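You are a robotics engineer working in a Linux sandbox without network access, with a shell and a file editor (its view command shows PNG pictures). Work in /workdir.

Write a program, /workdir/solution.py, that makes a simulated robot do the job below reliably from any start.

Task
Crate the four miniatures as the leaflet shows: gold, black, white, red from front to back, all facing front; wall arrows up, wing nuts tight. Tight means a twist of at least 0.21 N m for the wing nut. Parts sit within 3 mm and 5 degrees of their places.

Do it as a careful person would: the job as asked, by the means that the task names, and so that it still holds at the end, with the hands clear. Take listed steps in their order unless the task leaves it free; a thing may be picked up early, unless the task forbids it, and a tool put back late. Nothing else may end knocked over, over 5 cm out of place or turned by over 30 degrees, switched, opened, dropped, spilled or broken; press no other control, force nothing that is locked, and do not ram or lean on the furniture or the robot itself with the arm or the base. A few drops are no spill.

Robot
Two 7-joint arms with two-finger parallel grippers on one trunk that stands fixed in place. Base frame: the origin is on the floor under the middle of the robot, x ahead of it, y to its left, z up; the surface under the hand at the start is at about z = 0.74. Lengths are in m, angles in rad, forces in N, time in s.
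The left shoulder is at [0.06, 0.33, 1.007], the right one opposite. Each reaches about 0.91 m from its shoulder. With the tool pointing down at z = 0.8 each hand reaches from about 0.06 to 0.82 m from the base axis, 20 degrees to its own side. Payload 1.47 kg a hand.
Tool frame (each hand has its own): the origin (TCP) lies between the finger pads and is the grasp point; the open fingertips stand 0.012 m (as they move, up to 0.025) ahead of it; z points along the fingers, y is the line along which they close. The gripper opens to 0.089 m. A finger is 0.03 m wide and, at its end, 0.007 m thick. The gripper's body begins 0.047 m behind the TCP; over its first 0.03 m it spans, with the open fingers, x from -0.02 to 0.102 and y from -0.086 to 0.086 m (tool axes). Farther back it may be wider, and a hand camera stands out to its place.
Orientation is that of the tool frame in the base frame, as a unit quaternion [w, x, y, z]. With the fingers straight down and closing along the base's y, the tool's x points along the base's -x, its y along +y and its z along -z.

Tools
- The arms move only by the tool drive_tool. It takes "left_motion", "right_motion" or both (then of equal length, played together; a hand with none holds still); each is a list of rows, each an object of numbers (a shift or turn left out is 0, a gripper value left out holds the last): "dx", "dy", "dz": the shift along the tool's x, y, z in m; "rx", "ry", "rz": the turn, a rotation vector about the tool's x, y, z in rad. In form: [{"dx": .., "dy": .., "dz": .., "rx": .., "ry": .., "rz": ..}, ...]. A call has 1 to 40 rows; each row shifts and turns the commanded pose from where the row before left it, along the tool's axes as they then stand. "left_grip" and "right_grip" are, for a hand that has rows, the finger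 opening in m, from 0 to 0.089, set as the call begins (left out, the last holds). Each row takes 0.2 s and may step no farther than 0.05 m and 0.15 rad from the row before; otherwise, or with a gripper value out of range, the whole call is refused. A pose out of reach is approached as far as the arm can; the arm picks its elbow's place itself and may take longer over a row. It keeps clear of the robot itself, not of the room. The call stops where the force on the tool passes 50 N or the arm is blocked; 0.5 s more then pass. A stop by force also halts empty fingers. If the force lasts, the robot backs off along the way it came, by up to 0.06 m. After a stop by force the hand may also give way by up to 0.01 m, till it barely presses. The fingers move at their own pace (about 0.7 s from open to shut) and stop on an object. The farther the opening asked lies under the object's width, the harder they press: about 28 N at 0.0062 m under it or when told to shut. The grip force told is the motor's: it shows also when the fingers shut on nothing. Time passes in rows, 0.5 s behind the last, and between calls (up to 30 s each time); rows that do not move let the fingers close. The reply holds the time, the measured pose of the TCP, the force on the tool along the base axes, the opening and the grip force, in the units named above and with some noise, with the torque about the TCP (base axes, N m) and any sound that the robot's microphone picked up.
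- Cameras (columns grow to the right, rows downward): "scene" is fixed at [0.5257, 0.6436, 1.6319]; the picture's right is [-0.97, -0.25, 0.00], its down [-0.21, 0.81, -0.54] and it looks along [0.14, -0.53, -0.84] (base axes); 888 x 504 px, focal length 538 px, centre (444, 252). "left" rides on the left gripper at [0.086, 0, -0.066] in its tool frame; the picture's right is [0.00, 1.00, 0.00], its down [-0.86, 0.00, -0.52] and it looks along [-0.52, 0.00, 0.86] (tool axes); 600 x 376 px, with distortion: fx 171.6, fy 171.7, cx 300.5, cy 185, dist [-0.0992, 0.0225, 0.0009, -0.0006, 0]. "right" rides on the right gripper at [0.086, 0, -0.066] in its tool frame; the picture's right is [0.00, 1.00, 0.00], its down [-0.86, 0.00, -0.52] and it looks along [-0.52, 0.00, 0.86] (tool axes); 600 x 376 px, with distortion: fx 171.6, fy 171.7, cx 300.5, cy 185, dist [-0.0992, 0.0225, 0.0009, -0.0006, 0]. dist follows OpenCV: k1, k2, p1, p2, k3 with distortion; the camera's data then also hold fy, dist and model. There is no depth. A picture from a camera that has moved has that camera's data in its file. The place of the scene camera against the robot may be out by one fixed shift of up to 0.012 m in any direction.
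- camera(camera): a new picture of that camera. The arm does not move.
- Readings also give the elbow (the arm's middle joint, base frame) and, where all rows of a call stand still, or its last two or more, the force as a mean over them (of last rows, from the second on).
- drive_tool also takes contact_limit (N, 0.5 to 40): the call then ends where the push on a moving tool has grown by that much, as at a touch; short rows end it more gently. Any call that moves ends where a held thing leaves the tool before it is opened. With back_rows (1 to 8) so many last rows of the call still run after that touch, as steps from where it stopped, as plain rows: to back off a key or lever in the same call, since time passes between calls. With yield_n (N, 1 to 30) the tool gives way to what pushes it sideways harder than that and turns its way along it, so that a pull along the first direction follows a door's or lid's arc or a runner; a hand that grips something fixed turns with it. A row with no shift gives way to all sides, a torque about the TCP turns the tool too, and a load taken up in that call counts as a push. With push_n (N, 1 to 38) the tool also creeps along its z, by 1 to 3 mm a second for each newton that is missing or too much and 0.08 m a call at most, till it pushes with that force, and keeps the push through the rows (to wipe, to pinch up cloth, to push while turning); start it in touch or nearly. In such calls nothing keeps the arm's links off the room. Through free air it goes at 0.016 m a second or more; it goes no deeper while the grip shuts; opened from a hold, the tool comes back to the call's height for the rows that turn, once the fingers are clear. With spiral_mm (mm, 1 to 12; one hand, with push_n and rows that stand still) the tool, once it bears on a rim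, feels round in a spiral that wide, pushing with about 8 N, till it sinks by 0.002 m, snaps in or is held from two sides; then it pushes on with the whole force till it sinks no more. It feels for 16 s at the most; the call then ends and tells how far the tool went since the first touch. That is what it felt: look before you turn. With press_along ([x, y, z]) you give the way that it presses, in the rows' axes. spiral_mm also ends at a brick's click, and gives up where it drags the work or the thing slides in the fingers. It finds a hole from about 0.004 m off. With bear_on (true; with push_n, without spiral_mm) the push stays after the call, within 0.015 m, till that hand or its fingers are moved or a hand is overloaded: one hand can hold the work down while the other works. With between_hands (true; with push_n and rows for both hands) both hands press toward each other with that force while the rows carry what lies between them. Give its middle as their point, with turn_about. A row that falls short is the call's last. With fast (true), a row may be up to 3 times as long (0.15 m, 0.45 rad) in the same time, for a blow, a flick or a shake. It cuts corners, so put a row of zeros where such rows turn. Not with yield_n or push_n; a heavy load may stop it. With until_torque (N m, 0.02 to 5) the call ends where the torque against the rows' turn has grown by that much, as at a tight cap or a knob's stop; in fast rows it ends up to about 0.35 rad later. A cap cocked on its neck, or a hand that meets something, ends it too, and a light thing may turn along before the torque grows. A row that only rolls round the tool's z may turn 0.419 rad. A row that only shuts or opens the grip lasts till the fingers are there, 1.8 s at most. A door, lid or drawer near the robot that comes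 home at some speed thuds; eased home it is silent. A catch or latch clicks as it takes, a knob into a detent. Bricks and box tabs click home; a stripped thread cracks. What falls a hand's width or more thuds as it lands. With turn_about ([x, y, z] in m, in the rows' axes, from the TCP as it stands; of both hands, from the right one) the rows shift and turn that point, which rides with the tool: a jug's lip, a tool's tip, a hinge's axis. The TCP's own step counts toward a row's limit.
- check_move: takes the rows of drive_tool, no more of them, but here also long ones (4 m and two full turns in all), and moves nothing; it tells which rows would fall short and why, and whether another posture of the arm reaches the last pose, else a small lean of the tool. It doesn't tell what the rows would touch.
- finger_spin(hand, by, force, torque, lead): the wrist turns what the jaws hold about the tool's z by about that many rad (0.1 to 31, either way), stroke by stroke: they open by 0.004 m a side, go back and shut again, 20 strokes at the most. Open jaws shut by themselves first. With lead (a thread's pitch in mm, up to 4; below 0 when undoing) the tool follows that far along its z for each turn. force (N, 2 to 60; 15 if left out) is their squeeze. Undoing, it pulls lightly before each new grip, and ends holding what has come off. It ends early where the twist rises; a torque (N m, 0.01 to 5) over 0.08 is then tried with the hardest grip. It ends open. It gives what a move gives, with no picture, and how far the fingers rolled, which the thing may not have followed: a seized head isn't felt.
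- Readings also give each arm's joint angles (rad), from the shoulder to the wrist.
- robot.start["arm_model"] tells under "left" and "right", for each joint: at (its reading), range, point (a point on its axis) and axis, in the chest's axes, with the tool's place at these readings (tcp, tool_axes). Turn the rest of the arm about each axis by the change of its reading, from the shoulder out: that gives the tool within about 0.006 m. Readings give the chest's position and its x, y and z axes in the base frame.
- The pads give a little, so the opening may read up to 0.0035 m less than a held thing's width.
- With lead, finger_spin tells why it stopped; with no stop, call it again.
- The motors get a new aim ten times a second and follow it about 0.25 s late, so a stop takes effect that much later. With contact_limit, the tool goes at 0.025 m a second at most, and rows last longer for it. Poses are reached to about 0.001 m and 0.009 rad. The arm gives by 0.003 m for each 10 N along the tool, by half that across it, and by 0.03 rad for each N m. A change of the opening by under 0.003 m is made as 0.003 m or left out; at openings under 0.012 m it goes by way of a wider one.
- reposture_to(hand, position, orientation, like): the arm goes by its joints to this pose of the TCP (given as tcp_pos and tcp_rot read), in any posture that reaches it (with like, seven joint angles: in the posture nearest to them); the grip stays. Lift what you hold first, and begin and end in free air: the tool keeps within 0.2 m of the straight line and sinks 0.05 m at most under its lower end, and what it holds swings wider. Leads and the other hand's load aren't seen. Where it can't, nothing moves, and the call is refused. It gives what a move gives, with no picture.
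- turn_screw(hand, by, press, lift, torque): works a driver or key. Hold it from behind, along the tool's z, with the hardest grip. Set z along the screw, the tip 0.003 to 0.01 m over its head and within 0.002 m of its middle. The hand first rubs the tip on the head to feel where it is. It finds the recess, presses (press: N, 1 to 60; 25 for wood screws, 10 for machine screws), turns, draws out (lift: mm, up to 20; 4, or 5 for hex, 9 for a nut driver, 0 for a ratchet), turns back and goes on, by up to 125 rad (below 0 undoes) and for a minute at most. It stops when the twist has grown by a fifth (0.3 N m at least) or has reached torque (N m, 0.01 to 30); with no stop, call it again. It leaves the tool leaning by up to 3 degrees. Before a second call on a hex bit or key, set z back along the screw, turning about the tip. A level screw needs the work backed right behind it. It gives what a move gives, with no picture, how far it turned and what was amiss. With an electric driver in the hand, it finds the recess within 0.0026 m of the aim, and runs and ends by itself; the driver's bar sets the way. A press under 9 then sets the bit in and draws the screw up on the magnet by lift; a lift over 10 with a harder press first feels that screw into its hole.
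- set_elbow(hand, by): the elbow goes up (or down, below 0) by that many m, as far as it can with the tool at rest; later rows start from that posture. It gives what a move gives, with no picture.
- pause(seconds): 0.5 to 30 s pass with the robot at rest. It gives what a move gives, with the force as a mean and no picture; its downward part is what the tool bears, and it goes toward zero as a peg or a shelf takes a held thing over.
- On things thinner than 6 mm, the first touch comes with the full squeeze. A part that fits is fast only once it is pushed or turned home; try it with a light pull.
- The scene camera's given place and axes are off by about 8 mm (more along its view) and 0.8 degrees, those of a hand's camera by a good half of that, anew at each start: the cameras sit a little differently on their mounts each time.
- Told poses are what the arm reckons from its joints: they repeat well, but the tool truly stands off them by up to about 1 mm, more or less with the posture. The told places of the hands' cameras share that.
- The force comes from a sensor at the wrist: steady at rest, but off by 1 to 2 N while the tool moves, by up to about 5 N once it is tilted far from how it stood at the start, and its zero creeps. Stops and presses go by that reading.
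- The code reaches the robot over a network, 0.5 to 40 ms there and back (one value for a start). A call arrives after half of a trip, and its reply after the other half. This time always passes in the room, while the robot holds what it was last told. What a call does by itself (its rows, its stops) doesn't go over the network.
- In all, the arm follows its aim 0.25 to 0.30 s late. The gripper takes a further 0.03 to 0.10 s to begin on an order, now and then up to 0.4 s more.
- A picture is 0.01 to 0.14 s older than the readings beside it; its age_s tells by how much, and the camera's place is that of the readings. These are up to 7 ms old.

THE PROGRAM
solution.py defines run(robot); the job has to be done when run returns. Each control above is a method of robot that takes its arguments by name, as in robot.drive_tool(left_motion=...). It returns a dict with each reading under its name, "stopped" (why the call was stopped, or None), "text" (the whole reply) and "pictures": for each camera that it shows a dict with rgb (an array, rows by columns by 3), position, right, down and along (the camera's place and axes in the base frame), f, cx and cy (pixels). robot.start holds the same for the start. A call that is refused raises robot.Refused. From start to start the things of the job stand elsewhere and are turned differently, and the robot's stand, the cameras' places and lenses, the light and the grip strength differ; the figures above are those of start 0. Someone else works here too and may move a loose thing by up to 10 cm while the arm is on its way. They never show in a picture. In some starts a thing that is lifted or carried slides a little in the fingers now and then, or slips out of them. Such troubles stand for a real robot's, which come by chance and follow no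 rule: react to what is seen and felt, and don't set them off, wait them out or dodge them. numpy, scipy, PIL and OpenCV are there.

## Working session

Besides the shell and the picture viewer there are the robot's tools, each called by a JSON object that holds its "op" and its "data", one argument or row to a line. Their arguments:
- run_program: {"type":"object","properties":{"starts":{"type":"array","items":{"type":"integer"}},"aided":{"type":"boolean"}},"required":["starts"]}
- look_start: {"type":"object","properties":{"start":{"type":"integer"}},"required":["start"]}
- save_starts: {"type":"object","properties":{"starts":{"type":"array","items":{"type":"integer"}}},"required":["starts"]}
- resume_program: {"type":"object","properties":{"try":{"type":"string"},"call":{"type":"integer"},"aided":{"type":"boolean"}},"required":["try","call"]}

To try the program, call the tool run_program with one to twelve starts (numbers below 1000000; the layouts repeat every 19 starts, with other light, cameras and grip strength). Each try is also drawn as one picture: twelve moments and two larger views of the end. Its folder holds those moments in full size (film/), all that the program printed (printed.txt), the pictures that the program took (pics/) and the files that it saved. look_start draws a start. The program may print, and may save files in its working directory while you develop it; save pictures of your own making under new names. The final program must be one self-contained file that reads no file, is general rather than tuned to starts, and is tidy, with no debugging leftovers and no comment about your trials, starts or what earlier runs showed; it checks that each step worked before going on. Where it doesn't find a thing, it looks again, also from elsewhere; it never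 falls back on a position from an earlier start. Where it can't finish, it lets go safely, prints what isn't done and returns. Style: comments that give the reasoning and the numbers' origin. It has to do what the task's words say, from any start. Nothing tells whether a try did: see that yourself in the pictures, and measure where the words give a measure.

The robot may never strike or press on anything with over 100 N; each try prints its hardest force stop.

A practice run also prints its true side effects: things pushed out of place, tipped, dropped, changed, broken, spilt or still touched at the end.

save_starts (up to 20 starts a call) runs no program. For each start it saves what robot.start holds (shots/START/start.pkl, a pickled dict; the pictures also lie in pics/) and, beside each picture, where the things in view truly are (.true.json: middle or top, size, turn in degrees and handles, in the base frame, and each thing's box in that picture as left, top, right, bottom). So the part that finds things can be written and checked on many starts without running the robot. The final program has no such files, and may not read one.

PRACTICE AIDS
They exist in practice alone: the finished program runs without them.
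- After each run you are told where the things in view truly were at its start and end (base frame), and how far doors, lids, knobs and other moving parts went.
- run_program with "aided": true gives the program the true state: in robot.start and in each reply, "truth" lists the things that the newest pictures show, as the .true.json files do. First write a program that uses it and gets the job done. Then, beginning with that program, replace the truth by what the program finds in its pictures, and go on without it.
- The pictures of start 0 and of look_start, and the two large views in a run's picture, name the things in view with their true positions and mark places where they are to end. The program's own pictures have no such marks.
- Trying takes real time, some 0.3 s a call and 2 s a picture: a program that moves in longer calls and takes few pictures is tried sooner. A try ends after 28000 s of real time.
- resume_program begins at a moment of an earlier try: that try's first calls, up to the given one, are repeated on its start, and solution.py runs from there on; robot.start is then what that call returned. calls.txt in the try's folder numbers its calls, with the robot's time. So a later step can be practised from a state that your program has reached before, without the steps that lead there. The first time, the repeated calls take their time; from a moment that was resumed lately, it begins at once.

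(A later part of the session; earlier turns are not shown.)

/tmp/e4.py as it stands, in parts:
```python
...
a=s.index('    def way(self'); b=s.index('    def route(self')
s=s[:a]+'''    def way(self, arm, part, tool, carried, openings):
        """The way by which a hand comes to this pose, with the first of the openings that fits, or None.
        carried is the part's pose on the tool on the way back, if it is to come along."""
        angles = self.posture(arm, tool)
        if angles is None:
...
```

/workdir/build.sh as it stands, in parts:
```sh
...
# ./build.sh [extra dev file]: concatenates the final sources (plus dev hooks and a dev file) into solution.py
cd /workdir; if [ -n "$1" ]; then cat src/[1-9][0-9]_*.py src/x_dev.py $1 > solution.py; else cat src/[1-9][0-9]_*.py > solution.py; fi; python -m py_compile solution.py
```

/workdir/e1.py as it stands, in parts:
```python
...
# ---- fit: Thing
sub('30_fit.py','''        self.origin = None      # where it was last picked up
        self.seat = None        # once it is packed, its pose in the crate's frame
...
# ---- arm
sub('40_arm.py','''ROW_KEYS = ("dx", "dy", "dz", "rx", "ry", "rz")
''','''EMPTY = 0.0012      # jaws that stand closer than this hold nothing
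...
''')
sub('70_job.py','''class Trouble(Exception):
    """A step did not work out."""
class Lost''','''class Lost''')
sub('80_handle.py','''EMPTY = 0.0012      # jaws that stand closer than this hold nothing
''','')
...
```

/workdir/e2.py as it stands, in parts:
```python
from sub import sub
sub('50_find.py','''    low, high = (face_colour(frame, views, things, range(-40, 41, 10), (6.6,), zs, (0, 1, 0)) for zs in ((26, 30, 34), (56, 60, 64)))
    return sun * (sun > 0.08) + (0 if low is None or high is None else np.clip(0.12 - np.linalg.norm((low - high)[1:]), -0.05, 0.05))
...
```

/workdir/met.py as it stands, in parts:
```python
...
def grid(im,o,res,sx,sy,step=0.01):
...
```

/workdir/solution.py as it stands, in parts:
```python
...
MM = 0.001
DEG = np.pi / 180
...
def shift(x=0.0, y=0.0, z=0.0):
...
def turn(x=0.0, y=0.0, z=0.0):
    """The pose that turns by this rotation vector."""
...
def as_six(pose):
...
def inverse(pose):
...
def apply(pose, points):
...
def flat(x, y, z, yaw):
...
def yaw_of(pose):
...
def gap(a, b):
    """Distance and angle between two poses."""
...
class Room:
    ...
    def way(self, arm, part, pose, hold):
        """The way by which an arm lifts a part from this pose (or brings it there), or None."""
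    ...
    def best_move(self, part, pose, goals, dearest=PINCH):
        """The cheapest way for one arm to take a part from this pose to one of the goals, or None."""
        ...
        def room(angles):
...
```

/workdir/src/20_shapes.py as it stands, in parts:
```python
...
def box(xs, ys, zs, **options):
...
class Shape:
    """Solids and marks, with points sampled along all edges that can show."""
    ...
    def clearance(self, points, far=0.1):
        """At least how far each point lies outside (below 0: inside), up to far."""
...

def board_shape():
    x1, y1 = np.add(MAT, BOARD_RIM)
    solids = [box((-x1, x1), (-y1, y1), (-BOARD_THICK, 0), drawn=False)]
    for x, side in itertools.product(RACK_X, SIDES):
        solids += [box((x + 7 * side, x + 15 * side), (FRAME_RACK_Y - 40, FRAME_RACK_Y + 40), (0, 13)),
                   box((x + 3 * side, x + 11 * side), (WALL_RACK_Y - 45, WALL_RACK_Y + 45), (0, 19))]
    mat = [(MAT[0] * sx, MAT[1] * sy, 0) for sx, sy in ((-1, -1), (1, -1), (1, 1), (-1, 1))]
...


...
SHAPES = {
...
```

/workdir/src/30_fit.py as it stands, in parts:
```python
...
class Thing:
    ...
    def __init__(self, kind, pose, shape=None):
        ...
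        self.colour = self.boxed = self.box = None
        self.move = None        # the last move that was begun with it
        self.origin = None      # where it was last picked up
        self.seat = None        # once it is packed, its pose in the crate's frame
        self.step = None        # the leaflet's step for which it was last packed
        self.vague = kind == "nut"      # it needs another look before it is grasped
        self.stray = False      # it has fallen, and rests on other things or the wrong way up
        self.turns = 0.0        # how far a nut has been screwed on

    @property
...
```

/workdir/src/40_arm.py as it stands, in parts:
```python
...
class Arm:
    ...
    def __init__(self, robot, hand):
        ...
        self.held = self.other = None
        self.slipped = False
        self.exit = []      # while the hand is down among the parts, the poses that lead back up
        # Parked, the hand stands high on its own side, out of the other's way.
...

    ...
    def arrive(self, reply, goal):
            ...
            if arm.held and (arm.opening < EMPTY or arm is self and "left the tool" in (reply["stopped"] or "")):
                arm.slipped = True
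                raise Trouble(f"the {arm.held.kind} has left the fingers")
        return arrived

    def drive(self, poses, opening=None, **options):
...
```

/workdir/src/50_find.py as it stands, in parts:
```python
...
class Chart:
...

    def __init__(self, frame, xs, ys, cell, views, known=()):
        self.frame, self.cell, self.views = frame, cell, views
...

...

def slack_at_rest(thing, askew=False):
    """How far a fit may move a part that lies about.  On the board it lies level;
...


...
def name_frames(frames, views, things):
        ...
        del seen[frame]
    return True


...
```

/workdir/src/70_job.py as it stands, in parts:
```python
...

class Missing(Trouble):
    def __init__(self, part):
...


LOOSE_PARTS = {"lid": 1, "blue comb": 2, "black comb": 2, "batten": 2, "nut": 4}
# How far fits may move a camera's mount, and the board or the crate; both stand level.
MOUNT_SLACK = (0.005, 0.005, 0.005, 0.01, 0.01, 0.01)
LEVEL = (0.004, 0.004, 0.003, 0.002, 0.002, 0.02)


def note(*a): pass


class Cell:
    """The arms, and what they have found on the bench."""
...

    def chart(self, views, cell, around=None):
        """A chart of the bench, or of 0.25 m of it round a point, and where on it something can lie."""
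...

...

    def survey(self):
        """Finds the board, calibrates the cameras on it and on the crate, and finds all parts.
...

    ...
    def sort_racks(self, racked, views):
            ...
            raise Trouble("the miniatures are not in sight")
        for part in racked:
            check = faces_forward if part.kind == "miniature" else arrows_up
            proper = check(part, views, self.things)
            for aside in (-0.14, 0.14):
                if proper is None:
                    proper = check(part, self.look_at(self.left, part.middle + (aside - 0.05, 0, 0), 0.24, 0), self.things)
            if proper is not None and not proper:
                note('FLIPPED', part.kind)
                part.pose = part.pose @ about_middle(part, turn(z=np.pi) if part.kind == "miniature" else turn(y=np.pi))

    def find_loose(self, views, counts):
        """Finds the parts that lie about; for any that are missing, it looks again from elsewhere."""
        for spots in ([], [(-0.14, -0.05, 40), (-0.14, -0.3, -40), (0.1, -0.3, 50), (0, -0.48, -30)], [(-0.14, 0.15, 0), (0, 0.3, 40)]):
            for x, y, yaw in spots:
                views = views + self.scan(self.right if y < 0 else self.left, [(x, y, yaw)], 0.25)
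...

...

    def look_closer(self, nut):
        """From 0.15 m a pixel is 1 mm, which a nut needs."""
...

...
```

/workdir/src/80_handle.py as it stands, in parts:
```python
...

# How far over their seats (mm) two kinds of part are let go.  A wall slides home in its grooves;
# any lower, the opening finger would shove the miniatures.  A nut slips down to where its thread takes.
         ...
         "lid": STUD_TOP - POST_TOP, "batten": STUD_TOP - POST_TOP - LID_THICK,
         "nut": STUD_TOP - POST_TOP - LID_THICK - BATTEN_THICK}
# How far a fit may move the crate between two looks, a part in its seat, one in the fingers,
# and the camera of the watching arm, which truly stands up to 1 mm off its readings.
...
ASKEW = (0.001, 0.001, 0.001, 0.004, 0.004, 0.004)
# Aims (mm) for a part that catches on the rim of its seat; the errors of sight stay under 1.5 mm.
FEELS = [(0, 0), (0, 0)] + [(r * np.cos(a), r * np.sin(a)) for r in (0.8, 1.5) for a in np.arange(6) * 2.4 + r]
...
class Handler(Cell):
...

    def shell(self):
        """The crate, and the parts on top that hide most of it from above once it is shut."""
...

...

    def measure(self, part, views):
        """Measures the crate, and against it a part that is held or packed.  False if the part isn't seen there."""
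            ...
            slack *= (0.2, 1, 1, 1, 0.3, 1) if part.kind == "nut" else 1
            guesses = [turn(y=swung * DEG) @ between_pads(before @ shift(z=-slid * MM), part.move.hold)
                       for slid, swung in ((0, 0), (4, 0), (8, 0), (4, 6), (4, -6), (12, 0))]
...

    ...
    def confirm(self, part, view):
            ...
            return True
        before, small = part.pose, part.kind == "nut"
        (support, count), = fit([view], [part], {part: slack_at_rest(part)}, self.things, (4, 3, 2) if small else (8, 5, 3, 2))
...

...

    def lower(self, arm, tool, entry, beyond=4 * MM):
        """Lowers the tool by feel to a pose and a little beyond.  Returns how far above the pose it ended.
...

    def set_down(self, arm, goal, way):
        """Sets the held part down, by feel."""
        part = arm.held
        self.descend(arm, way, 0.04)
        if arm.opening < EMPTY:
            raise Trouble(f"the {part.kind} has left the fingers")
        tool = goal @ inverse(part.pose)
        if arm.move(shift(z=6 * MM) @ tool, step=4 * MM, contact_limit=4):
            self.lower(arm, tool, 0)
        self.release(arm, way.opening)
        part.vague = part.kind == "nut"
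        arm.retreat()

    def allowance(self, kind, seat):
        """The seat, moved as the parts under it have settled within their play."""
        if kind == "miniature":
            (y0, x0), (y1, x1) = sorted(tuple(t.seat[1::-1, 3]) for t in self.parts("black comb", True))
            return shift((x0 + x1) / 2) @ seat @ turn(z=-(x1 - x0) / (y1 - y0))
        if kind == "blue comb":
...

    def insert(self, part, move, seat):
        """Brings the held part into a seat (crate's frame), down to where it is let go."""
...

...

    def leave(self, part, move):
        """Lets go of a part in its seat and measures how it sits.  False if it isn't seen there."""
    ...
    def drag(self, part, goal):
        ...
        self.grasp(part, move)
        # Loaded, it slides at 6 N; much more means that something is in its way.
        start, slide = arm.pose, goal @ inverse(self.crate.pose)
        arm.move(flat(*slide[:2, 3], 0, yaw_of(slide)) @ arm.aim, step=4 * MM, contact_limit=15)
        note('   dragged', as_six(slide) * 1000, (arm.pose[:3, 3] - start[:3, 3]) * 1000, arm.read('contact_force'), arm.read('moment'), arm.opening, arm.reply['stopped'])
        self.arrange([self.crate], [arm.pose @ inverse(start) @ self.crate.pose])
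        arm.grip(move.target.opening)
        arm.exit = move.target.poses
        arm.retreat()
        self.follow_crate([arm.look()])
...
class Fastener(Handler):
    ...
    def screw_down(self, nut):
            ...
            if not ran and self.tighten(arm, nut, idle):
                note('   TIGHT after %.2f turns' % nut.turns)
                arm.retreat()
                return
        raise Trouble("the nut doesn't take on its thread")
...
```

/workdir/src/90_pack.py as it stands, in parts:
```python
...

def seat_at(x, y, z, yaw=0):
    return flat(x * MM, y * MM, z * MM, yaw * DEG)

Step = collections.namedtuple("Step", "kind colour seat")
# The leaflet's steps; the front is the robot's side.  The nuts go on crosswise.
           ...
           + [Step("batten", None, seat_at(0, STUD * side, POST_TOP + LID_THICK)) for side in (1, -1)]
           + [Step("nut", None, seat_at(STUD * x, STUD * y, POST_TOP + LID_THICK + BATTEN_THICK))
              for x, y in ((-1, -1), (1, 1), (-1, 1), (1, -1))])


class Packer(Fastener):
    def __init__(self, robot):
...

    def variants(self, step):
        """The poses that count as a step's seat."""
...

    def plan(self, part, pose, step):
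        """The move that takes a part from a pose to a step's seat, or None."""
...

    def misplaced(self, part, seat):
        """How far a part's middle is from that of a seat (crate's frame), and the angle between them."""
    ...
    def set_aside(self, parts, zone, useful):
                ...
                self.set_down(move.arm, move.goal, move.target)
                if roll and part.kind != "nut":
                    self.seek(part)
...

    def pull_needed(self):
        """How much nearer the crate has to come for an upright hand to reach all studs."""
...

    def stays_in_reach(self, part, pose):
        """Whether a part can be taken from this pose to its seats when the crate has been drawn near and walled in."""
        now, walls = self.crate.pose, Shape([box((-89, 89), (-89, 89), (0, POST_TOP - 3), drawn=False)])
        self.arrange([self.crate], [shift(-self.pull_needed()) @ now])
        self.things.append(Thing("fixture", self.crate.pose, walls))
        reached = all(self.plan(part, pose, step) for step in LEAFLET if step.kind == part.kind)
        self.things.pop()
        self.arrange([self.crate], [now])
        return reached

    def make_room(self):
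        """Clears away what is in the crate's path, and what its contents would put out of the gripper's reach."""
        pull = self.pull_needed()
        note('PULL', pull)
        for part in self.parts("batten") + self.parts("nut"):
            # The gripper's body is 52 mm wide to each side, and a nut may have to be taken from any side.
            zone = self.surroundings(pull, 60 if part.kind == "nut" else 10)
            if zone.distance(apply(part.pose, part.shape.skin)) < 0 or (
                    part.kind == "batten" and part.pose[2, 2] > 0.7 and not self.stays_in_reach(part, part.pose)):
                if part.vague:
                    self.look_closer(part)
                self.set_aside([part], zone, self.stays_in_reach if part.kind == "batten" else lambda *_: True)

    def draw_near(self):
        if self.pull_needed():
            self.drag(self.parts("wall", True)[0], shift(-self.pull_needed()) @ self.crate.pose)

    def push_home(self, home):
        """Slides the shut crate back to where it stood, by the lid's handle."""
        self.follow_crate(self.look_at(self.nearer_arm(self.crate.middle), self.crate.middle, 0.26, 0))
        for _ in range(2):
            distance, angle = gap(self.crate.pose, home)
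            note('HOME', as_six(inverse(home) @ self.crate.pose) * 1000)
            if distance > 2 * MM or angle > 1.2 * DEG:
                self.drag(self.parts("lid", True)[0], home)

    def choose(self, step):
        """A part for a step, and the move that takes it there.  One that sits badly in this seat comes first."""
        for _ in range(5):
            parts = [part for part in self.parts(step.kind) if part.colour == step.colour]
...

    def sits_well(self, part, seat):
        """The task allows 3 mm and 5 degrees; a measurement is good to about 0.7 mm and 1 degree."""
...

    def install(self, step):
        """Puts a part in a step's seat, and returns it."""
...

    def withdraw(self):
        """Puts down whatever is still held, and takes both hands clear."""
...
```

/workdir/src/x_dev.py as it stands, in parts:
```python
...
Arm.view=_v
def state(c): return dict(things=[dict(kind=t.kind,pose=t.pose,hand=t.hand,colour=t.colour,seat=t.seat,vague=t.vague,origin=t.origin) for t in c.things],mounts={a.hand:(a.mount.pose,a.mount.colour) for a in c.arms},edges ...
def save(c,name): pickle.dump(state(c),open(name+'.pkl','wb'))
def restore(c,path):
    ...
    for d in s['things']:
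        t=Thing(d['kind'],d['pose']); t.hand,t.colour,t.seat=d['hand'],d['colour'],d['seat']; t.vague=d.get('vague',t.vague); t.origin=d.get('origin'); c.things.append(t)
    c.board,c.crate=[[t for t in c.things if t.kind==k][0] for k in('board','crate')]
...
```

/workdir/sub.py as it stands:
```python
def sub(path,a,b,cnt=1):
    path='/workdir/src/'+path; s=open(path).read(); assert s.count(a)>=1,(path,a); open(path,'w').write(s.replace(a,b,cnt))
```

View /workdir/v/a.png

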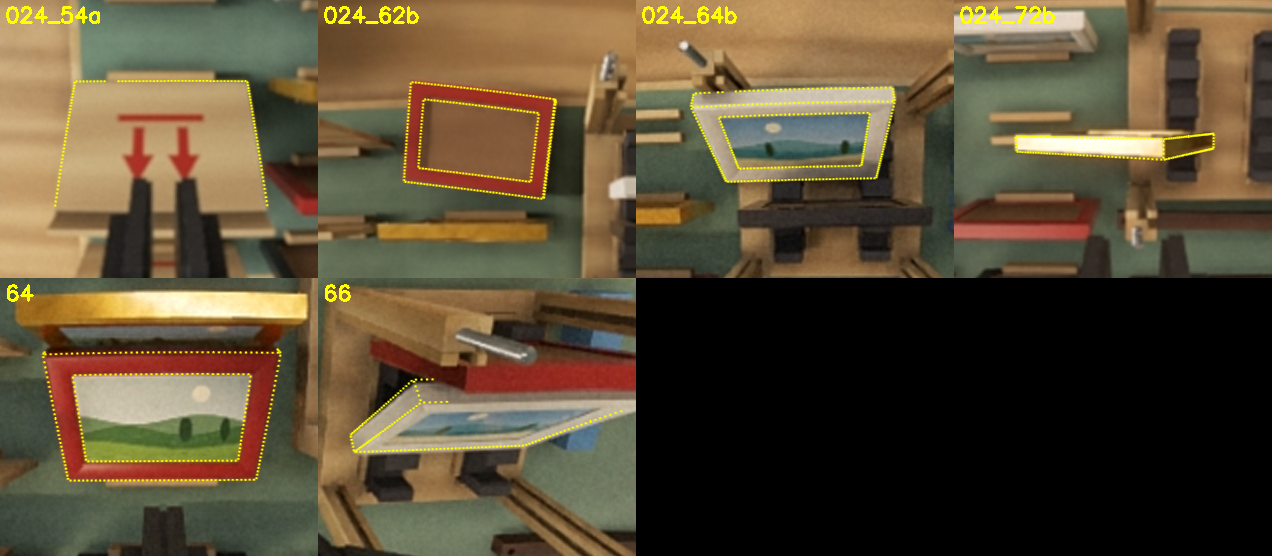

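```bash
cd /workdir && cat > e3.py <<'E'
from sub import sub
def cut(path,a,b,new):
    p='/workdir/src/'+path; s=open(p).read(); i=s.index(a); j=s.index(b,i) if b else len(s); open(p,'w').write(s[:i]+new+s[j:])
# ---- Thing
cut('30_fit.py','        self.move = None ','        self.turns','''        self.move = None        # the last move that was begun with it
        self.refuge = None      # while it is held: a pose where it can be put down, and the way there
        self.seat = None        # once it is packed, its pose in the crate's frame
        self.step = None        # the leaflet's step for which it was last packed
        self.vague = kind == "nut"      # it needs a closer look before it is grasped
        self.lost = False       # it has to be sought
        self.stray = False      # it leans or lies on other things, or stands the wrong way up
''')
# ---- Arm
sub('40_arm.py','''                arm.slipped = True
                raise Trouble(f"the {arm.held.kind} has left the fingers")
        return arrived
''','''                part = arm.let_go()
                part.lost = True
                raise Trouble(f"the {part.kind} has left the fingers")
        return arrived

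    def let_go(self):
        """Notes that the held part is on its own, and returns it."""
        part, self.held = self.held, None
        part.pose, part.shape, part.hand = self.pose @ part.pose, SHAPES[part.kind], None
        return part
''')
sub('40_arm.py','''        self.slipped = False
''','')
# ---- find
sub('50_find.py','''def slack_at_rest(''','''def rests_plainly(thing, board):
    """Whether a part stands or lies on the board or over its edge, in a way in which its kind does by itself."""
    pose = inverse(board.pose) @ thing.pose
    tilts = np.abs(pose[2, 1:3]) if len(RESTS.get(thing.kind, ())) > 1 else pose[2, 2]
    allowed = 25 if overhangs(thing, board) and thing.kind in RESTS else 5
    return apply(pose, thing.shape.corners)[:, 2].min() < 3 * MM and np.max(tilts) > np.cos(allowed * DEG) and abs(pose[2, 0]) < 0.09


def slack_at_rest(''')
# ---- Cell
cut('70_job.py','class Missing(Trouble):','LOOSE_PARTS','''def missing(part):
    """The trouble of a part that has to be sought."""
    part.lost, part.seat = True, None
    return Trouble(f"the {part.kind} is not where it should be")


''')
cut('70_job.py','    def chart(self','    def survey','''    def others(self, part):
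        return [t for t in self.things if t is not part and t.hand is None]

    def chart(self, views, cell, around=None, but=None):
        """A chart of the bench, or of 0.25 m of it round a point; what is known on it, and where something can lie."""
        xs, ys = (self.edges[0] - 0.05, 0.27), (self.edges[1], 0.47)
        if around is not None:
            xs, ys = (np.clip(np.add(at, (-0.25, 0.25)), *limits)
                      for at, limits in zip(apply(inverse(self.board.pose), around), (xs, ys)))
        known = [t for t in self.others(but) if t is not self.board]
        chart = Chart(self.board.pose, xs, ys, cell, views, known)
        return chart, known, (chart.xs[:, None] > self.edges[0] + 0.005) & (chart.xs[:, None] < 0.2) & (chart.ys > self.edges[1] + 0.02)

    def find(self, kind, views, count, around=None, but=None):
        """Up to that many parts of a kind that lie on the board or the bench and are not known yet."""
        chart, known, allowed = self.chart(views, 2 * MM if kind == "nut" else 3 * MM, around, but)
        if kind == "nut":
            return [nut for score, nut in search_nuts(chart, self.board, known, allowed, count)[:count] if score > NUT_SCORE]
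        return search(kind, chart, self.board, known + [self.board], allowed, count)

''')
cut('70_job.py','''        for part in racked:
            check =''','    def find_loose','''        for part in racked:
            views = self.inspect(part, views, 0.05)
            part.stray = not rests_plainly(part, self.board)

    def inspect(self, plate, views, enough):
        """Tells which way round a plate is.  While the pictures show too little, it looks at each face
        in turn.  Returns all pictures."""
        for side in (1, -1, None):
            if orient(plate, views, self.others(plate)) > enough or side is None:
                return views
            normal = plate.pose[:3, 1] * (1, 1, 0) * np.sign(plate.pose[0, 1])
            views = views + self.look_at(self.nearer_arm(plate.middle), plate.middle + 0.13 * side * normal - (0.03, 0, 0), 0.2, 0)

''')
cut('70_job.py','    def look_closer',None,'''    def ground(self, point):
        """What a nut at this point lies on: the board, or in its stead the top of the packed lid.
        Returns that, and the things that stand out over it."""
        for lid in self.parts("lid", True):
            top = lid.pose @ shift(z=LID_THICK * MM)
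            if point[2] > top[2, 3]:
                over = [(t, [s for s in t.shape.solids if apply(t.pose, s.corners)[:, 2].max() > top[2, 3] + 3 * MM])
                        for t in self.things if t.seat is not None or t is self.crate]
                return Thing("board", top), [Thing(t.kind, t.pose, Shape(solids)) for t, solids in over if solids]
        return self.board, self.others(self.board)

    def look_closer(self, nut):
        """From 0.15 m a pixel is 1 mm, which a nut needs."""
        arm, (ground, things) = self.nearer_arm(nut.middle), self.ground(nut.middle)
        views = [view for yaw in (0, 70, -70) for view in self.look_at(arm, nut.middle, 0.15, yaw)]
        score, found = settle_nut(shift(*nut.middle), views, ground, [t for t in things if t is not nut]) if views else (1, nut)
        note('   closer %.2f' % score, nut.middle * 1000, '->', found.middle * 1000, 'x', found.pose[:3, 0], 'z', found.pose[:3, 2], [v.n for v in views])
        if score < NUT_SCORE:
            raise missing(nut)
        nut.pose, nut.vague = found.pose, False
        bed(nut, ground)

    def shell(self):
        """The crate, and the parts on top that hide most of it from above once it is shut."""
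        return [self.crate] + self.parts("lid", True) + self.parts("batten", True)

    def follow_crate(self, views, but=None):
        """Measures the crate anew.  A true fit finds 0.65 to 0.85 of its edges, a false one under 0.6."""
        bed(self.crate, self.board)
        free = {self.crate: NUDGED, **{v.mount: ASKEW for v in views if v.watched}}
        before = [thing.pose for thing in free]
        best, poses = 0.5, before
        for yaw, reaches in [(0, (5, 3, 2))] + [(yaw, (14, 9, 5, 3, 2)) for yaw in (0, 3, -3, 6, -6)]:
            self.arrange(free, [before[0] @ turn(z=yaw * DEG)] + before[1:])
            supports, counts = np.transpose(fit(views, [t for t in self.shell() if t is not but], free, self.things, reaches))
            if counts.sum() > 100 and np.average(supports, weights=counts) > best + 0.01:
                best, poses = np.average(supports, weights=counts), [thing.pose for thing in free]
            if best > 0.65 or counts.sum() <= 100:
                break
        self.arrange(free, poses)
        note('   crate', '%.2f %d' % (best, counts.sum()), yaw, as_six(inverse(before[0]) @ self.crate.pose) * 1000, 'views', [v.n for v in views])

    def spot_nut(self, nut, views, place):
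        """The pose of a nut near a place, or None: on the board or the bench, on the lid, or slipped over a stud."""
        chart, known, allowed = self.chart(views, 2 * MM, place, nut)
        found = search_nuts(chart, self.board, known, allowed, 1)
        lid, things = self.ground(self.crate.middle + (0, 0, 0.1))
        if lid is not self.board:
            chart = Chart(lid.pose, (-0.09, 0.09), (-0.09, 0.09), 2 * MM, views, things)
            found += search_nuts(chart, lid, things, (np.abs(chart.grid[..., :2]) < 0.083).all(-1), 1)
            for (x, y), yaw in itertools.product(CORNERS, range(0, 180, 20)):
                guess = Thing("nut", self.crate.pose @ seat_at(STUD * x, STUD * y, NUT_SEAT + LET_GO["nut"], yaw))
                if np.linalg.norm((guess.middle - place)[:2]) < 0.01:
                    (support, count), = fit(views, [guess], {guess: (0.0005, 0.0005, 0.002, 0.02, 0.02, 0.2)}, known, (3, 2, 2))
                    found.append((support * (support > 0.55 and count > 100), guess))
        score, found = max(found, key=lambda f: f[0], default=(0, None))
        note('   nut %.2f' % score)
        return found.pose if score > NUT_SCORE else None

    def spot(self, part, views, place, fell):
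        """The pose of a larger part near a place, or None.  Most drop straight down, or back into a rack."""
        guesses = [fell, part.pose] + [seat for seat in (self.crate.pose @ s.seat for s in LEAFLET if s.kind == part.kind)
                                       if np.linalg.norm((seat - fell)[:2, 3]) < 0.015]
        if part.kind in LOOSE_PARTS:
            guesses += [found.pose for found in self.find(part.kind, views, 1, place, part)]
        else:
            guesses += [rack @ shift(x) for rack in rack_places(part.kind, self.board) for x in (-0.012, 0, 0.012)
                        if np.linalg.norm((rack - fell)[:2, 3]) < 0.05]
        return locate(part.kind, views, self.others(part), place, guesses)

    def seek(self, part):
        """Finds a part that has fallen or been moved: round its last place, or else anywhere on the bench."""
        fell = part.pose
        part.pose = shift(z=self.board.pose[2, 3] - part.extent[0][2]) @ fell
        places = apply(self.board.pose, [(x, y, 0) for x, y in ((-0.08, -0.35), (0.05, -0.15), (-0.15, 0), (0.05, 0.15), (0, 0.35))])
        for place in [part.middle] + sorted(places, key=lambda place: np.linalg.norm(place - part.middle)):
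            # Five pictures from all sides; over the crate they are taken from higher up.
            over_crate = np.abs(place - self.crate.middle)[:2].max() < 0.14
            point = np.r_[place[:2], self.board.pose[2, 3] + (0.12 if over_crate else 0.0 if part.kind == "nut" else 0.05)]
            views = [view for x, y, yaw in ((-0.03, 0, 0), (0.05, 0.12, -20), (-0.14, 0.1, -20), (-0.14, -0.1, 20), (0.05, -0.12, 20))
                     for view in self.look_at(self.nearer_arm(place), point + (x, y, 0), 0.25, yaw)]
            if len(views) > 1:
                self.follow_crate(views)
                pose = self.spot_nut(part, views, place) if part.kind == "nut" else self.spot(part, views, place, fell)
                note('SOUGHT', part.kind, place * 1000, None if pose is None else (pose[:3, 3] * 1000, pose[2, :3]), [v.n for v in views])
                if pose is not None:
                    break
        else:
            raise Lost(f"a {part.kind} can't be found")
        part.pose, part.lost, part.vague = pose, False, part.kind == "nut"
        if part.kind not in LOOSE_PARTS:
            part.pose = min(likenesses(part.kind, pose), key=lambda like: gap(fell, like)[1])
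            # Lying, it shows only one face; standing, it has to show its sun or its arrows.
            self.inspect(part, views, 0.1 if abs(pose[2, 1]) < 0.5 else -1)
        if part.kind == "nut":
            part.stray = part.extent[0][2] > self.ground(part.middle)[0].pose[2, 3] + 0.01
            part.vague = not part.stray
        else:
            part.stray = not rests_plainly(part, self.board)
            if not part.stray:
                bed(part, self.board)
        note('   stray', part.stray)
''')
sub('70_job.py','''LEVEL = (0.004, 0.004, 0.003, 0.002, 0.002, 0.02)
''','''LEVEL = (0.004, 0.004, 0.003, 0.002, 0.002, 0.02)
# How far they may move the crate between two looks, and the camera of an arm that looks on,
# which truly stands up to 1 mm off its readings.
NUDGED = (0.003, 0.003, 0.001, 0.002, 0.002, 0.02)
ASKEW = (0.001, 0.001, 0.001, 0.004, 0.004, 0.004)
NUT_SCORE = 0.18        # nuts score 0.2 to 0.7, marks on the bench under 0.15
''')
# ---- the leaflet moves up front
s=open('src/90_pack.py').read(); a=s.index('def seat_at'); b=s.index('class Packer'); leaflet=s[a:b]; open('src/90_pack.py','w').write(s[:a]+s[b:])
leaflet=leaflet.replace('seat_at(STUD * x, STUD * y, POST_TOP + LID_THICK + BATTEN_THICK))\n              for x, y','seat_at(STUD * x, STUD * y, NUT_SEAT)) for x, y').replace('Step = collections','NUT_SEAT = POST_TOP + LID_THICK + BATTEN_THICK\nStep = collections').rstrip()+'\n'
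s=open('src/80_handle.py').read(); a=s.index('# How far over their seats'); b=s.index('# How far a fit may move the crate'); consts=s[a:b]
open('src/80_handle.py','w').write(s[:a]+s[b:])
open('src/65_leaflet.py','w').write('\n\n# ------------------------------------------------------------------ the leaflet\n\n'+leaflet+consts.replace('STUD_TOP - POST_TOP - LID_THICK - BATTEN_THICK','STUD_TOP - NUT_SEAT'))
# ---- Handler
cut('80_handle.py','# How far a fit may move the crate','# Aims (mm)','''# How far a fit may move a part in its seat, and one in the fingers (in the tool's axes).
SEATED = (0.002, 0.002, 0.002, 0.02, 0.02, 0.02)
GRIPPED = np.array((0.003, 0.0002, 0.003, 0.003, 0.04, 0.003))
''')
cut('80_handle.py','    def shell(self)','    def measure','')
sub('80_handle.py','''            guesses = [turn(y=swung * DEG) @ between_pads(before @ shift(z=-slid * MM), part.move.hold)''',
'''            guesses = [turn(y=swung * DEG) @ between_pads(shift(*-slid * MM * views[0].tool[2, :3]) @ before, part.move.hold)''')
sub('80_handle.py','''            raise Trouble(f"the {arm.held.kind} has left the fingers")

    def creep''','''            raise Trouble(f"the {arm.held.kind} has twisted in the fingers")

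    def creep''')
cut('80_handle.py','''        before, small = part.pose''','    def lower(','''        if part.stray:      # it has just been measured from five sides
            return True
        before, small = part.pose, part.kind == "nut"
        (support, count), = fit([view], [part], {part: slack_at_rest(part)}, self.things, (4, 3, 2) if small else (8, 5, 3, 2))
        note('   confirm', '%.2f %d' % (support, count), as_six(inverse(before) @ part.pose) * 1000, 'views', view.n)
        seen = support > (0.35 if small else 0.5) and count >= 20
        part.pose = part.pose if seen else before
        if small:
            bed(part, self.ground(part.middle)[0])
        return seen or count < 20

    def reach_round(self, arm, part, move):
        """Brings the open fingers round a part, from 40 mm away.  False if something stops them."""
        back, stages = move.source.back, move.hold.stages
        tool = part.pose @ (stages[0][0] if stages else move.hold.pose)
        # A part that leans would drop when the upper finger pushes it, so the lower one meets it first.
        tool = tool @ shift(y=MM * np.sign(tool[2, 1]) * (abs(tool[2, 1]) > 0.15 and not stages))
        # A lying nut's lower wing may touch the ground, so the fingers feel for that and stay just over it.
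        feel = 2.5 * MM * (part.kind == "nut" and part.pose[2, 2] < 0.7)
        if arm.move(shift(*0.04 * back) @ tool, shift(*6 * MM * back) @ tool, step=5 * MM, contact_limit=6):
            if not arm.move(shift(z=-feel) @ tool, step=MM, contact_limit=4) and feel:
                note('   ground', (arm.pose[:3, 3] - tool[:3, 3]) * 1000, arm.read('contact_force'))
                arm.move(shift(z=MM) @ arm.aim)
        note('   down', as_six(inverse(tool) @ arm.pose) * 1000, arm.read('contact_force'), arm.reply['stopped'], 'q3 %.2f' % arm.angles[2])
        if (arm.pose - tool)[:3, 3] @ back > 3 * MM:
            return False
        for (pose, _), (_, opening) in zip(stages[1:], stages[1:-1] + stages[-2:-1]):
            arrived = arm.move(part.pose @ pose, step=3 * MM, opening=opening, contact_limit=12)
            note('   scoop', arrived, arm.read('contact_force'), arm.opening)
            if not arrived:
                return False
        return True

    def grasp(self, part, move):
        """Shuts the fingers on a part."""
        arm, way, part.move = move.arm, move.source, move
        arm.retreat()
        arm.grip(way.opening)
        # A last look from 60 mm up, in case someone has moved the part.
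        self.descend(arm, way, 0.06)
        if self.confirm(part, arm.look()):
            if self.reach_round(arm, part, move):
                arm.grip(0)
                note('   shut %.1f' % (arm.opening * 1000), arm.read('contact_force'), arm.read('gripper_force'))
                if gripping(arm, part):
                    return
                arm.grip(way.opening)
            self.room.failures.append(way.poses[0])
            arm.move(shift(*0.03 * way.back) @ arm.aim, step=5 * MM)
        raise missing(part)

    def pick(self, part, move):
        """Takes a part up into free air."""
        arm, lift = move.arm, move.lift
        self.grasp(part, move)
        # Whatever leans on it will have moved.
        for other in self.others(part):
            other.lost |= other.stray and self.room.clearance([(other.shape, other.pose)], self.others(part) + self.room.fixtures) < 0.01
        part.refuge = (move.goal, move.target) if part.stray else (part.pose, move.source)
        upright = part.pose[2, 2] > 0.7
        part.pose = inverse(move.hold.pose) if move.hold.stages else between_pads(inverse(arm.pose) @ part.pose, move.hold)
        arm.held, arm.exit, part.hand, part.seat, part.stray = part, lift.poses, arm.hand, None, False
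        if "comb" in part.kind and upright:
            part.shape = comb_shape(part.kind, round(arm.opening / MM + 0.5))
        arm.move(shift(*0.025 * lift.back) @ arm.aim, step=6 * MM)
        note('   lifted', arm.read('contact_force'), arm.opening)
        arm.retreat()
        self.check_hold(arm)

    def release(self, arm, opening):
        arm.let_go()
        arm.grip(opening)
        note('   open', arm.read('contact_force'))
        if abs(arm.aim[2, 1]) > 0.5:        # a tipped part lies on the lower finger, which is drawn out from under it
            arm.move(arm.aim @ shift(z=-0.03), step=4 * MM)
        arm.move(shift(z=0.02) @ arm.aim, step=5 * MM)

''')
cut('80_handle.py','    def set_down','    def allowance','''    def set_down(self, arm, goal, way):
        """Sets the held part down by feel: a plate in a rack, any other on the mat."""
        part = arm.held
        if part.kind in RACK_DEPTH:
            entry = RACK_DEPTH[part.kind] * MM
            if not self.insert(arm, way, lambda: goal, entry, entry - 5 * MM):
                self.lower(arm, goal @ inverse(part.pose), entry)
        else:
            self.descend(arm, way, 0.04)
            tool = goal @ inverse(part.pose)
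            if arm.move(shift(z=6 * MM) @ tool, step=4 * MM, contact_limit=4):
                self.lower(arm, tool, 0)
        self.release(arm, way.opening)
        # A plate may have toppled, and a part that was let go on its edge has rolled.
        part.vague, part.lost = part.kind == "nut", part.kind in RACK_DEPTH or np.abs(goal[2, :3]).max() < 0.99
        arm.retreat()

''')
cut('80_handle.py','    def insert','    def leave','''    def insert(self, arm, way, place, entry, enough):
        """Brings the held part down between its guides, which begin at the height entry.  place() gives its goal,
        which moves as the crate is measured.  True once it has come within enough of that."""
        part = arm.held
        self.go(arm, way.angles)
        self.check_hold(arm)
        self.watch(arm, way, place()[:3, 3] + (0, 0, entry))
        self.measure(part, self.observe(arm))
        arm.exit = way.poses
        for feel in FEELS:
            def aim():
                return shift(*np.array(feel) * MM) @ place() @ inverse(part.pose)

            above = [pose for pose in way.poses[::-1] if arm.aim[2, 3] > pose[2, 3] > aim()[2, 3] + entry + 0.03]
            self.creep(arm, *above, shift(z=entry + 10 * MM) @ aim())
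            self.check_hold(arm)
            self.measure(part, self.observe(arm))
            tool = arm.centre(shift(z=entry + 3 * MM) @ aim()) @ aim()
            # A wall is let go in its grooves, with nothing under it to feel for.
            height = self.lower(arm, tool, entry, 0 if entry > 0.1 else 4 * MM)
            self.check_hold(arm)
            if height < enough:
                note('   feel', feel)
                return True
            arm.move(shift(z=tool[2, 3] + entry + 8 * MM - arm.aim[2, 3]) @ arm.aim, step=8 * MM)
        return False

''')
sub('20_shapes.py','''

def board_shape''','''RACK_DEPTH = {"miniature": 13.0, "wall": 19.0}


def board_shape''')
sub('20_shapes.py','FRAME_RACK_Y + 40), (0, 13))','FRAME_RACK_Y + 40), (0, RACK_DEPTH["miniature"]))')
sub('20_shapes.py','WALL_RACK_Y + 45), (0, 19))','WALL_RACK_Y + 45), (0, RACK_DEPTH["wall"]))')
cut('80_handle.py','        # Loaded, it slides at 6 N','        self.arrange([self.crate], [arm.pose @ inverse(start)','''        start, slide = arm.pose, goal @ inverse(self.crate.pose)
        # Full and shut, it slides at 12 to 15 N.  Raising the handle by 2.5 mm takes half of its weight off the mat.
        arm.move(shift(z=2.5 * MM * (part.kind == "lid")) @ arm.aim)
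        arm.move(flat(*slide[:2, 3], 0, yaw_of(slide)) @ arm.aim, step=4 * MM, contact_limit=25)
        note('   dragged', as_six(slide) * 1000, (arm.pose[:3, 3] - start[:3, 3]) * 1000, arm.read('contact_force'), arm.read('moment'), arm.opening, arm.reply['stopped'])
        arm.move(shift(z=start[2, 3] - arm.pose[2, 3]) @ arm.pose)
''')
# ---- Packer
cut('90_pack.py','    def __init__','    def variants','''    def pending(self):
        return [step for step in LEAFLET if not any(t.step is step and t.seat is not None for t in self.things)]

''')
cut('90_pack.py','    def plan(','    def misplaced','''    def open_above(self, part, goal, things):
        """Whether a part can come straight down to a pose past these things."""
        skin = apply(goal, part.shape.skin)
        column = np.vstack([skin + (0, 0, z) for z in np.arange(0, 0.15, 0.006)])
        return all(t.distance(column) > 1.5 * MM for t in things if t is not part)

    def plan(self, part, pose, step):
        """The move that takes a part from a pose to a step's seat, or None."""
        goals = [shift(z=LET_GO[step.kind] * MM) @ self.crate.pose @ seat for seat in self.variants(step)]
        if pose[2, 2] > 0.7 and self.open_above(part, goals[0], [t for t in self.things if t.stray]):
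            return self.room.best_move(part, pose, goals)
        return None

''')
cut('90_pack.py','''                if roll and part.kind != "nut":''','''                return True
        note('NO ASIDE''','')
sub('90_pack.py','''    def pull_needed(self):''','''    def rack(self, plate):
        """Stands a plate in a free rack: right way up if the arm can turn it that far, or else on its side or its
        head, from where the next move turns it on.  False if it can't be brought nearer to upright."""
        in_rack = abs(plate.pose[2, 1]) < 0.1 and plate.extent[0][2] < self.board.pose[2, 3] + 4 * MM
        wrong = round(np.arccos(plate.pose[2, 2].clip(-1, 1)) / (np.pi / 2)) if in_rack else 3
        for quarters in ((0,), (1, 3), (2,))[:max(wrong, 1)]:
            goals = [rack @ turn(z=yaw) @ standing(plate.kind, count)
                     for rack in rack_places(plate.kind, self.board) for yaw in (0, np.pi) for count in quarters]
            goals = [goal for goal in goals if self.open_above(plate, goal, self.others(self.board))]
            goals.sort(key=lambda goal: gap(goal, plate.pose)[1])
            move = goals and self.room.best_move(plate, plate.pose, goals, plate_holds(plate.kind))
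            if move:
                note('RACK', plate.kind, plate.colour, quarters, move.arm.hand, 'cost %.1f' % move.hold.cost, 'stages', len(move.hold.stages), 'tool z', move.source.poses[0][:3, 2], 'to', move.goal[:3, 3] * 1000)
                self.pick(plate, move)
                self.set_down(move.arm, move.goal, move.target)
                return True
        note('NO RACK', plate.kind, plate.colour)
        return False

    def rescue(self, part):
        """Takes a part to where it stands by itself.  False if no arm can get at it."""
        if part.kind in RACK_DEPTH:
            return self.rack(part)
        return self.set_aside([part], self.surroundings(0, 52), lambda *_: True)

    def pull_needed(self):''')
cut('90_pack.py','    def stays_in_reach','    def draw_near','''    def stays_in_reach(self, part, pose):
        """Whether a blue comb or a batten can be taken from this pose to its seats when its turn comes:
        with the miniatures in the crate, or with the crate drawn near and walled in."""
        now, walled = self.crate.pose, part.kind == "batten"
        filling = box((-89, 89), (-89, 89), (0, POST_TOP - 3)) if walled else box((-55, 55), (-66, 66), (0, FLOOR + COMB_BACK + FRAME_HEIGHT))
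        self.arrange([self.crate], [shift(-self.pull_needed() * walled) @ now])
        self.things.append(Thing("fixture", self.crate.pose, Shape([filling])))
        reached = all(self.plan(part, pose, step) for step in LEAFLET if step.kind == part.kind)
        self.things.pop()
        self.arrange([self.crate], [now])
        return reached

    def make_room(self):
        """Clears away what is in the crate's path, and what its contents would put out of the gripper's reach."""
        pull = self.pull_needed()
        note('PULL', pull)
        for part in self.parts("blue comb") + self.parts("batten") + self.parts("nut"):
            self.recover()
            # The gripper's body is 52 mm wide to each side, and a nut may have to be taken from any side.
            zone = self.surroundings(pull, 60 if part.kind == "nut" else 10)
            in_path = part.kind != "blue comb" and zone.distance(apply(part.pose, part.shape.skin)) < 0
            if in_path or part.kind != "nut" and not self.stays_in_reach(part, part.pose):
                if part.vague:
                    self.look_closer(part)
                self.set_aside([part], zone, (lambda *_: True) if part.kind == "nut" else self.stays_in_reach)

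''')
cut('90_pack.py','    def push_home','    def sits_well','''    def push_home(self, home):
        """Slides the shut crate back to where it stood, by the lid's handle."""
        self.follow_crate(self.look_at(self.nearer_arm(self.crate.middle), self.crate.middle, 0.26, 0))
        for beyond in (0, 0.5, 1):
            distance, angle = gap(self.crate.pose, home)
            note('HOME', as_six(inverse(home) @ self.crate.pose) * 1000)
            if distance > 1.5 * MM or angle > DEG:
                # The arm and the pads give, so the crate stays behind; later tries aim past its place.
                self.drag(self.parts("lid", True)[0], between(self.crate.pose, home, 1 + beyond))
        note('HOME', as_six(inverse(home) @ self.crate.pose) * 1000)

''')
cut('90_pack.py','    def install','    def withdraw','''    def install(self, part, move, step):
        """Puts a part in a step's seat."""
        note('MOVE', step.kind, step.colour, move.arm.hand, 'cost %.1f' % move.hold.cost, 'lean %d' % np.degrees(np.arccos(-move.hold.pose[2, 2])), 'open %.3f %.3f' % (move.source.opening, move.target.opening), len(move.source.poses), len(move.target.poses), 'from', part.middle * 1000)
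        raised, entry = shift(z=LET_GO[part.kind] * MM), (ENTRY[part.kind] - LET_GO[part.kind]) * MM
        seat, part.step = inverse(raised @ self.crate.pose) @ move.goal, step
        self.pick(part, move)
        if not self.insert(move.arm, move.target, lambda: raised @ self.crate.pose @ self.allowance(part.kind, seat),
                           entry, min(3 * MM, 0.6 * entry)):
            raise Trouble(f"the {part.kind} doesn't go in")
        if part.kind == "nut":
            self.start_thread(move.arm, part, seat)
        elif not (self.leave(part, move) and self.sits_well(part, seat)):
            # One pair of pictures can mislead; three more from other sides decide.
            seen = self.measure(part, [view for yaw in (60, 0, -60) for view in self.look_at(move.arm, part.middle, 0.22, yaw)])
            if not (seen and self.sits_well(part, seat)):
                raise missing(part)

    def advance(self, steps):
        """Makes one move toward doing these steps, which are of one kind and may be done in any order."""
        strays = [t for t in self.things if t.stray]
        for part, step in itertools.product(strays, steps):
            # One that slipped just over its seat may have dropped home.
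            if (part.kind, part.colour) == step[:2] and part.kind != "nut" and any(self.sits_well(part, seat) for seat in self.variants(step)):
                part.seat, part.step, part.stray = inverse(self.crate.pose) @ part.pose, step, False
                return
        if any(map(self.rescue, strays)):
            return
        for step in steps:
            parts = [part for part in self.parts(step.kind) if part.colour == step.colour and not part.stray]
            for part in parts:
                if part.vague:
                    self.look_closer(part)
                move = self.plan(part, part.pose, step)
                if move:
                    return self.install(part, move, step)
            if parts and step.kind in LOOSE_PARTS and self.set_aside(
                    parts, self.surroundings(0, 52), lambda part, spot: self.plan(part, spot, step)):
                return
        # A fallen part may be shut in by one that is packed, which then has to come out again.
        for stray in strays:
            for part in sorted(self.parts(steps[0].kind, True), key=lambda part: np.linalg.norm(part.middle - stray.middle))[:2]:
                if part.kind != "nut" and self.rescue(part):
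                    return
        raise Trouble(f"no {steps[0].kind} can be brought to its place")

    def recover(self):
        """Puts down what is still held, and finds what has gone astray."""
        for arm in self.arms:
            if arm.held:
                self.set_down(arm, *arm.held.refuge)
        for part in self.things:
            if part.lost:
                self.seek(part)

    def persist(self, action, *arguments):
        """Tries something up to six times."""
        for left in range(5, -1, -1):
            try:
                self.recover()
                return action(*arguments)
            except Trouble as trouble:
                note('TROUBLE', trouble, self.left.reply['stopped'], [a.opening for a in self.arms])
                if not left:
                    raise

    def reach_step(self, number):
        """Works on until so many of the leaflet's steps are done.  A fallen plate takes up to six moves."""
        for _ in range(16):
            steps = self.pending()
            if len(LEAFLET) - len(steps) >= number:
                return
            self.persist(self.advance, [step for step in steps if step.kind == steps[0].kind])
        raise Trouble(f"the {steps[0].kind} keeps going astray")

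    def pack(self):
        views = self.survey()
        self.refine(views, self.touch_mat())
        note('SAVE', 'survey')
        self.fill(self.crate.pose)

    def fill(self, home):
        for number, step in enumerate(LEAFLET):
            if number in (0, 2, 8):     # at the start, before the first miniature, and before the first wall
                self.persist(self.make_room)
            if number == 9:
                self.persist(self.draw_near)
            self.reach_step(number + 1)
            for nut in self.parts("nut", True):
                if not nut.tight:
                    self.persist(self.screw_down, nut)
            note('SAVE', 'step%d' % number)
        self.persist(self.push_home, home)

''')
sub('30_fit.py','''        self.turns = 0.0        # how far a nut has been screwed on
''','''        self.turns, self.tight = 0.0, False     # how far a nut has been screwed on
''')
sub('80_handle.py','''                note('   TIGHT after %.2f turns' % nut.turns)
''','''                note('   TIGHT after %.2f turns' % nut.turns)
                nut.tight = True
''')
cut('90_pack.py','    def withdraw',None,'''    def empty_hands(self):
        """Puts down what is still held: where it came from, or else straight under the hand."""
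        for arm in self.arms:
            try:
                if arm.held:
                    self.set_down(arm, *arm.held.refuge)
            finally:
                if arm.held:
                    arm.move(shift(z=self.board.pose[2, 3] - arm.aim[2, 3]) @ arm.aim, step=4 * MM, contact_limit=4)
                    self.release(arm, arm.opening + 0.014)

    def undone(self):
        counts = collections.Counter(step.kind for step in self.pending())
        counts["nut to be tightened"] = sum(not nut.tight for nut in self.parts("nut", True))
        return ", ".join(f"{count} x {kind}" for kind, count in counts.items() if count) or "sliding the crate back"


def run(robot):
    packer = Packer(robot)
    note('CELL', packer)
    # Whatever goes wrong, the hands are emptied and taken clear.
    try:
        packer.pack()
        print("The crate is packed and shut.")
    except Exception as trouble:
        note(traceback.format_exc())
        print(f"Stopped: {trouble}.  Not done: {packer.undone()}.")
    for action in [packer.empty_hands] + [functools.partial(packer.go, arm, arm.park) for arm in packer.arms]:
        try:
            action()
        except Exception as trouble:
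            print(f"While withdrawing: {trouble}.")
    note('SAVE', 'end')
''')
s=open('src/x_dev.py').read()
s=s.replace("origin=t.origin)","stray=t.stray,lost=t.lost,tight=t.tight,step=None if t.step is None else [k for k,x in enumerate(LEAFLET) if x is t.step][0])").replace("t.origin=d.get('origin');","t.stray,t.lost,t.tight=[d.get(k,False) for k in('stray','lost','tight')]; t.step=None if t.seat is None else min((x for x in LEAFLET if x.kind==t.kind),key=lambda x:np.linalg.norm((x.seat-t.seat)[:3,3]));")
open('src/x_dev.py','w').write(s)
E
python e3.py && ./build.sh src/x15.py && cat src/65_leaflet.py && grep -n "Missing\|\.origin\|\.done" src/[1-9]*.py; python -m pyflakes solution.py 2>&1 | head
```

```text
# ------------------------------------------------------------------ the leaflet

def seat_at(x, y, z, yaw=0):
    return flat(x * MM, y * MM, z * MM, yaw * DEG)


NUT_SEAT = POST_TOP + LID_THICK + BATTEN_THICK
Step = collections.namedtuple("Step", "kind colour seat")
# The leaflet's steps; the front is the robot's side.  The nuts go on crosswise.
LEAFLET = ([Step("black comb", None, seat_at(0, CHANNEL * side, FLOOR)) for side in (1, -1)]
           + [Step("miniature", colour, seat_at(x, 0, FLOOR + COMB_BACK, -90))
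              for colour, x in zip(("red", "white", "black", "gold"), SLOTS[::-1])]
           + [Step("blue comb", None, seat_at(0, CHANNEL * side, FLOOR + 2 * COMB_BACK + FRAME_HEIGHT - 24))
              for side in (1, -1)]
           + [Step("wall", None, seat_at(GROOVE * x, GROOVE * y, FLOOR, 90 * x))
              for x, y in ((-1, 0), (1, 0), (0, -1), (0, 1))]
           + [Step("lid", None, seat_at(0, 0, POST_TOP))]
           + [Step("batten", None, seat_at(0, STUD * side, POST_TOP + LID_THICK)) for side in (1, -1)]
           + [Step("nut", None, seat_at(STUD * x, STUD * y, NUT_SEAT)) for x, y in ((-1, -1), (1, 1), (-1, 1), (1, -1))])
# How far over their seats (mm) two kinds of part are let go.  A wall slides home in its grooves;
# any lower, the opening finger would shove the miniatures.  A nut slips down to where its thread takes.
LET_GO = collections.defaultdict(float, wall=9.0, nut=6.0)
# How far over its seat each kind of part first meets what guides it, in mm.
ENTRY = {"black comb": 5, "miniature": 16, "blue comb": 14, "wall": POST_TOP - FLOOR,
         "lid": STUD_TOP - POST_TOP, "batten": STUD_TOP - POST_TOP - LID_THICK,
         "nut": STUD_TOP - NUT_SEAT}
python3.13: No module named pyflakes
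```

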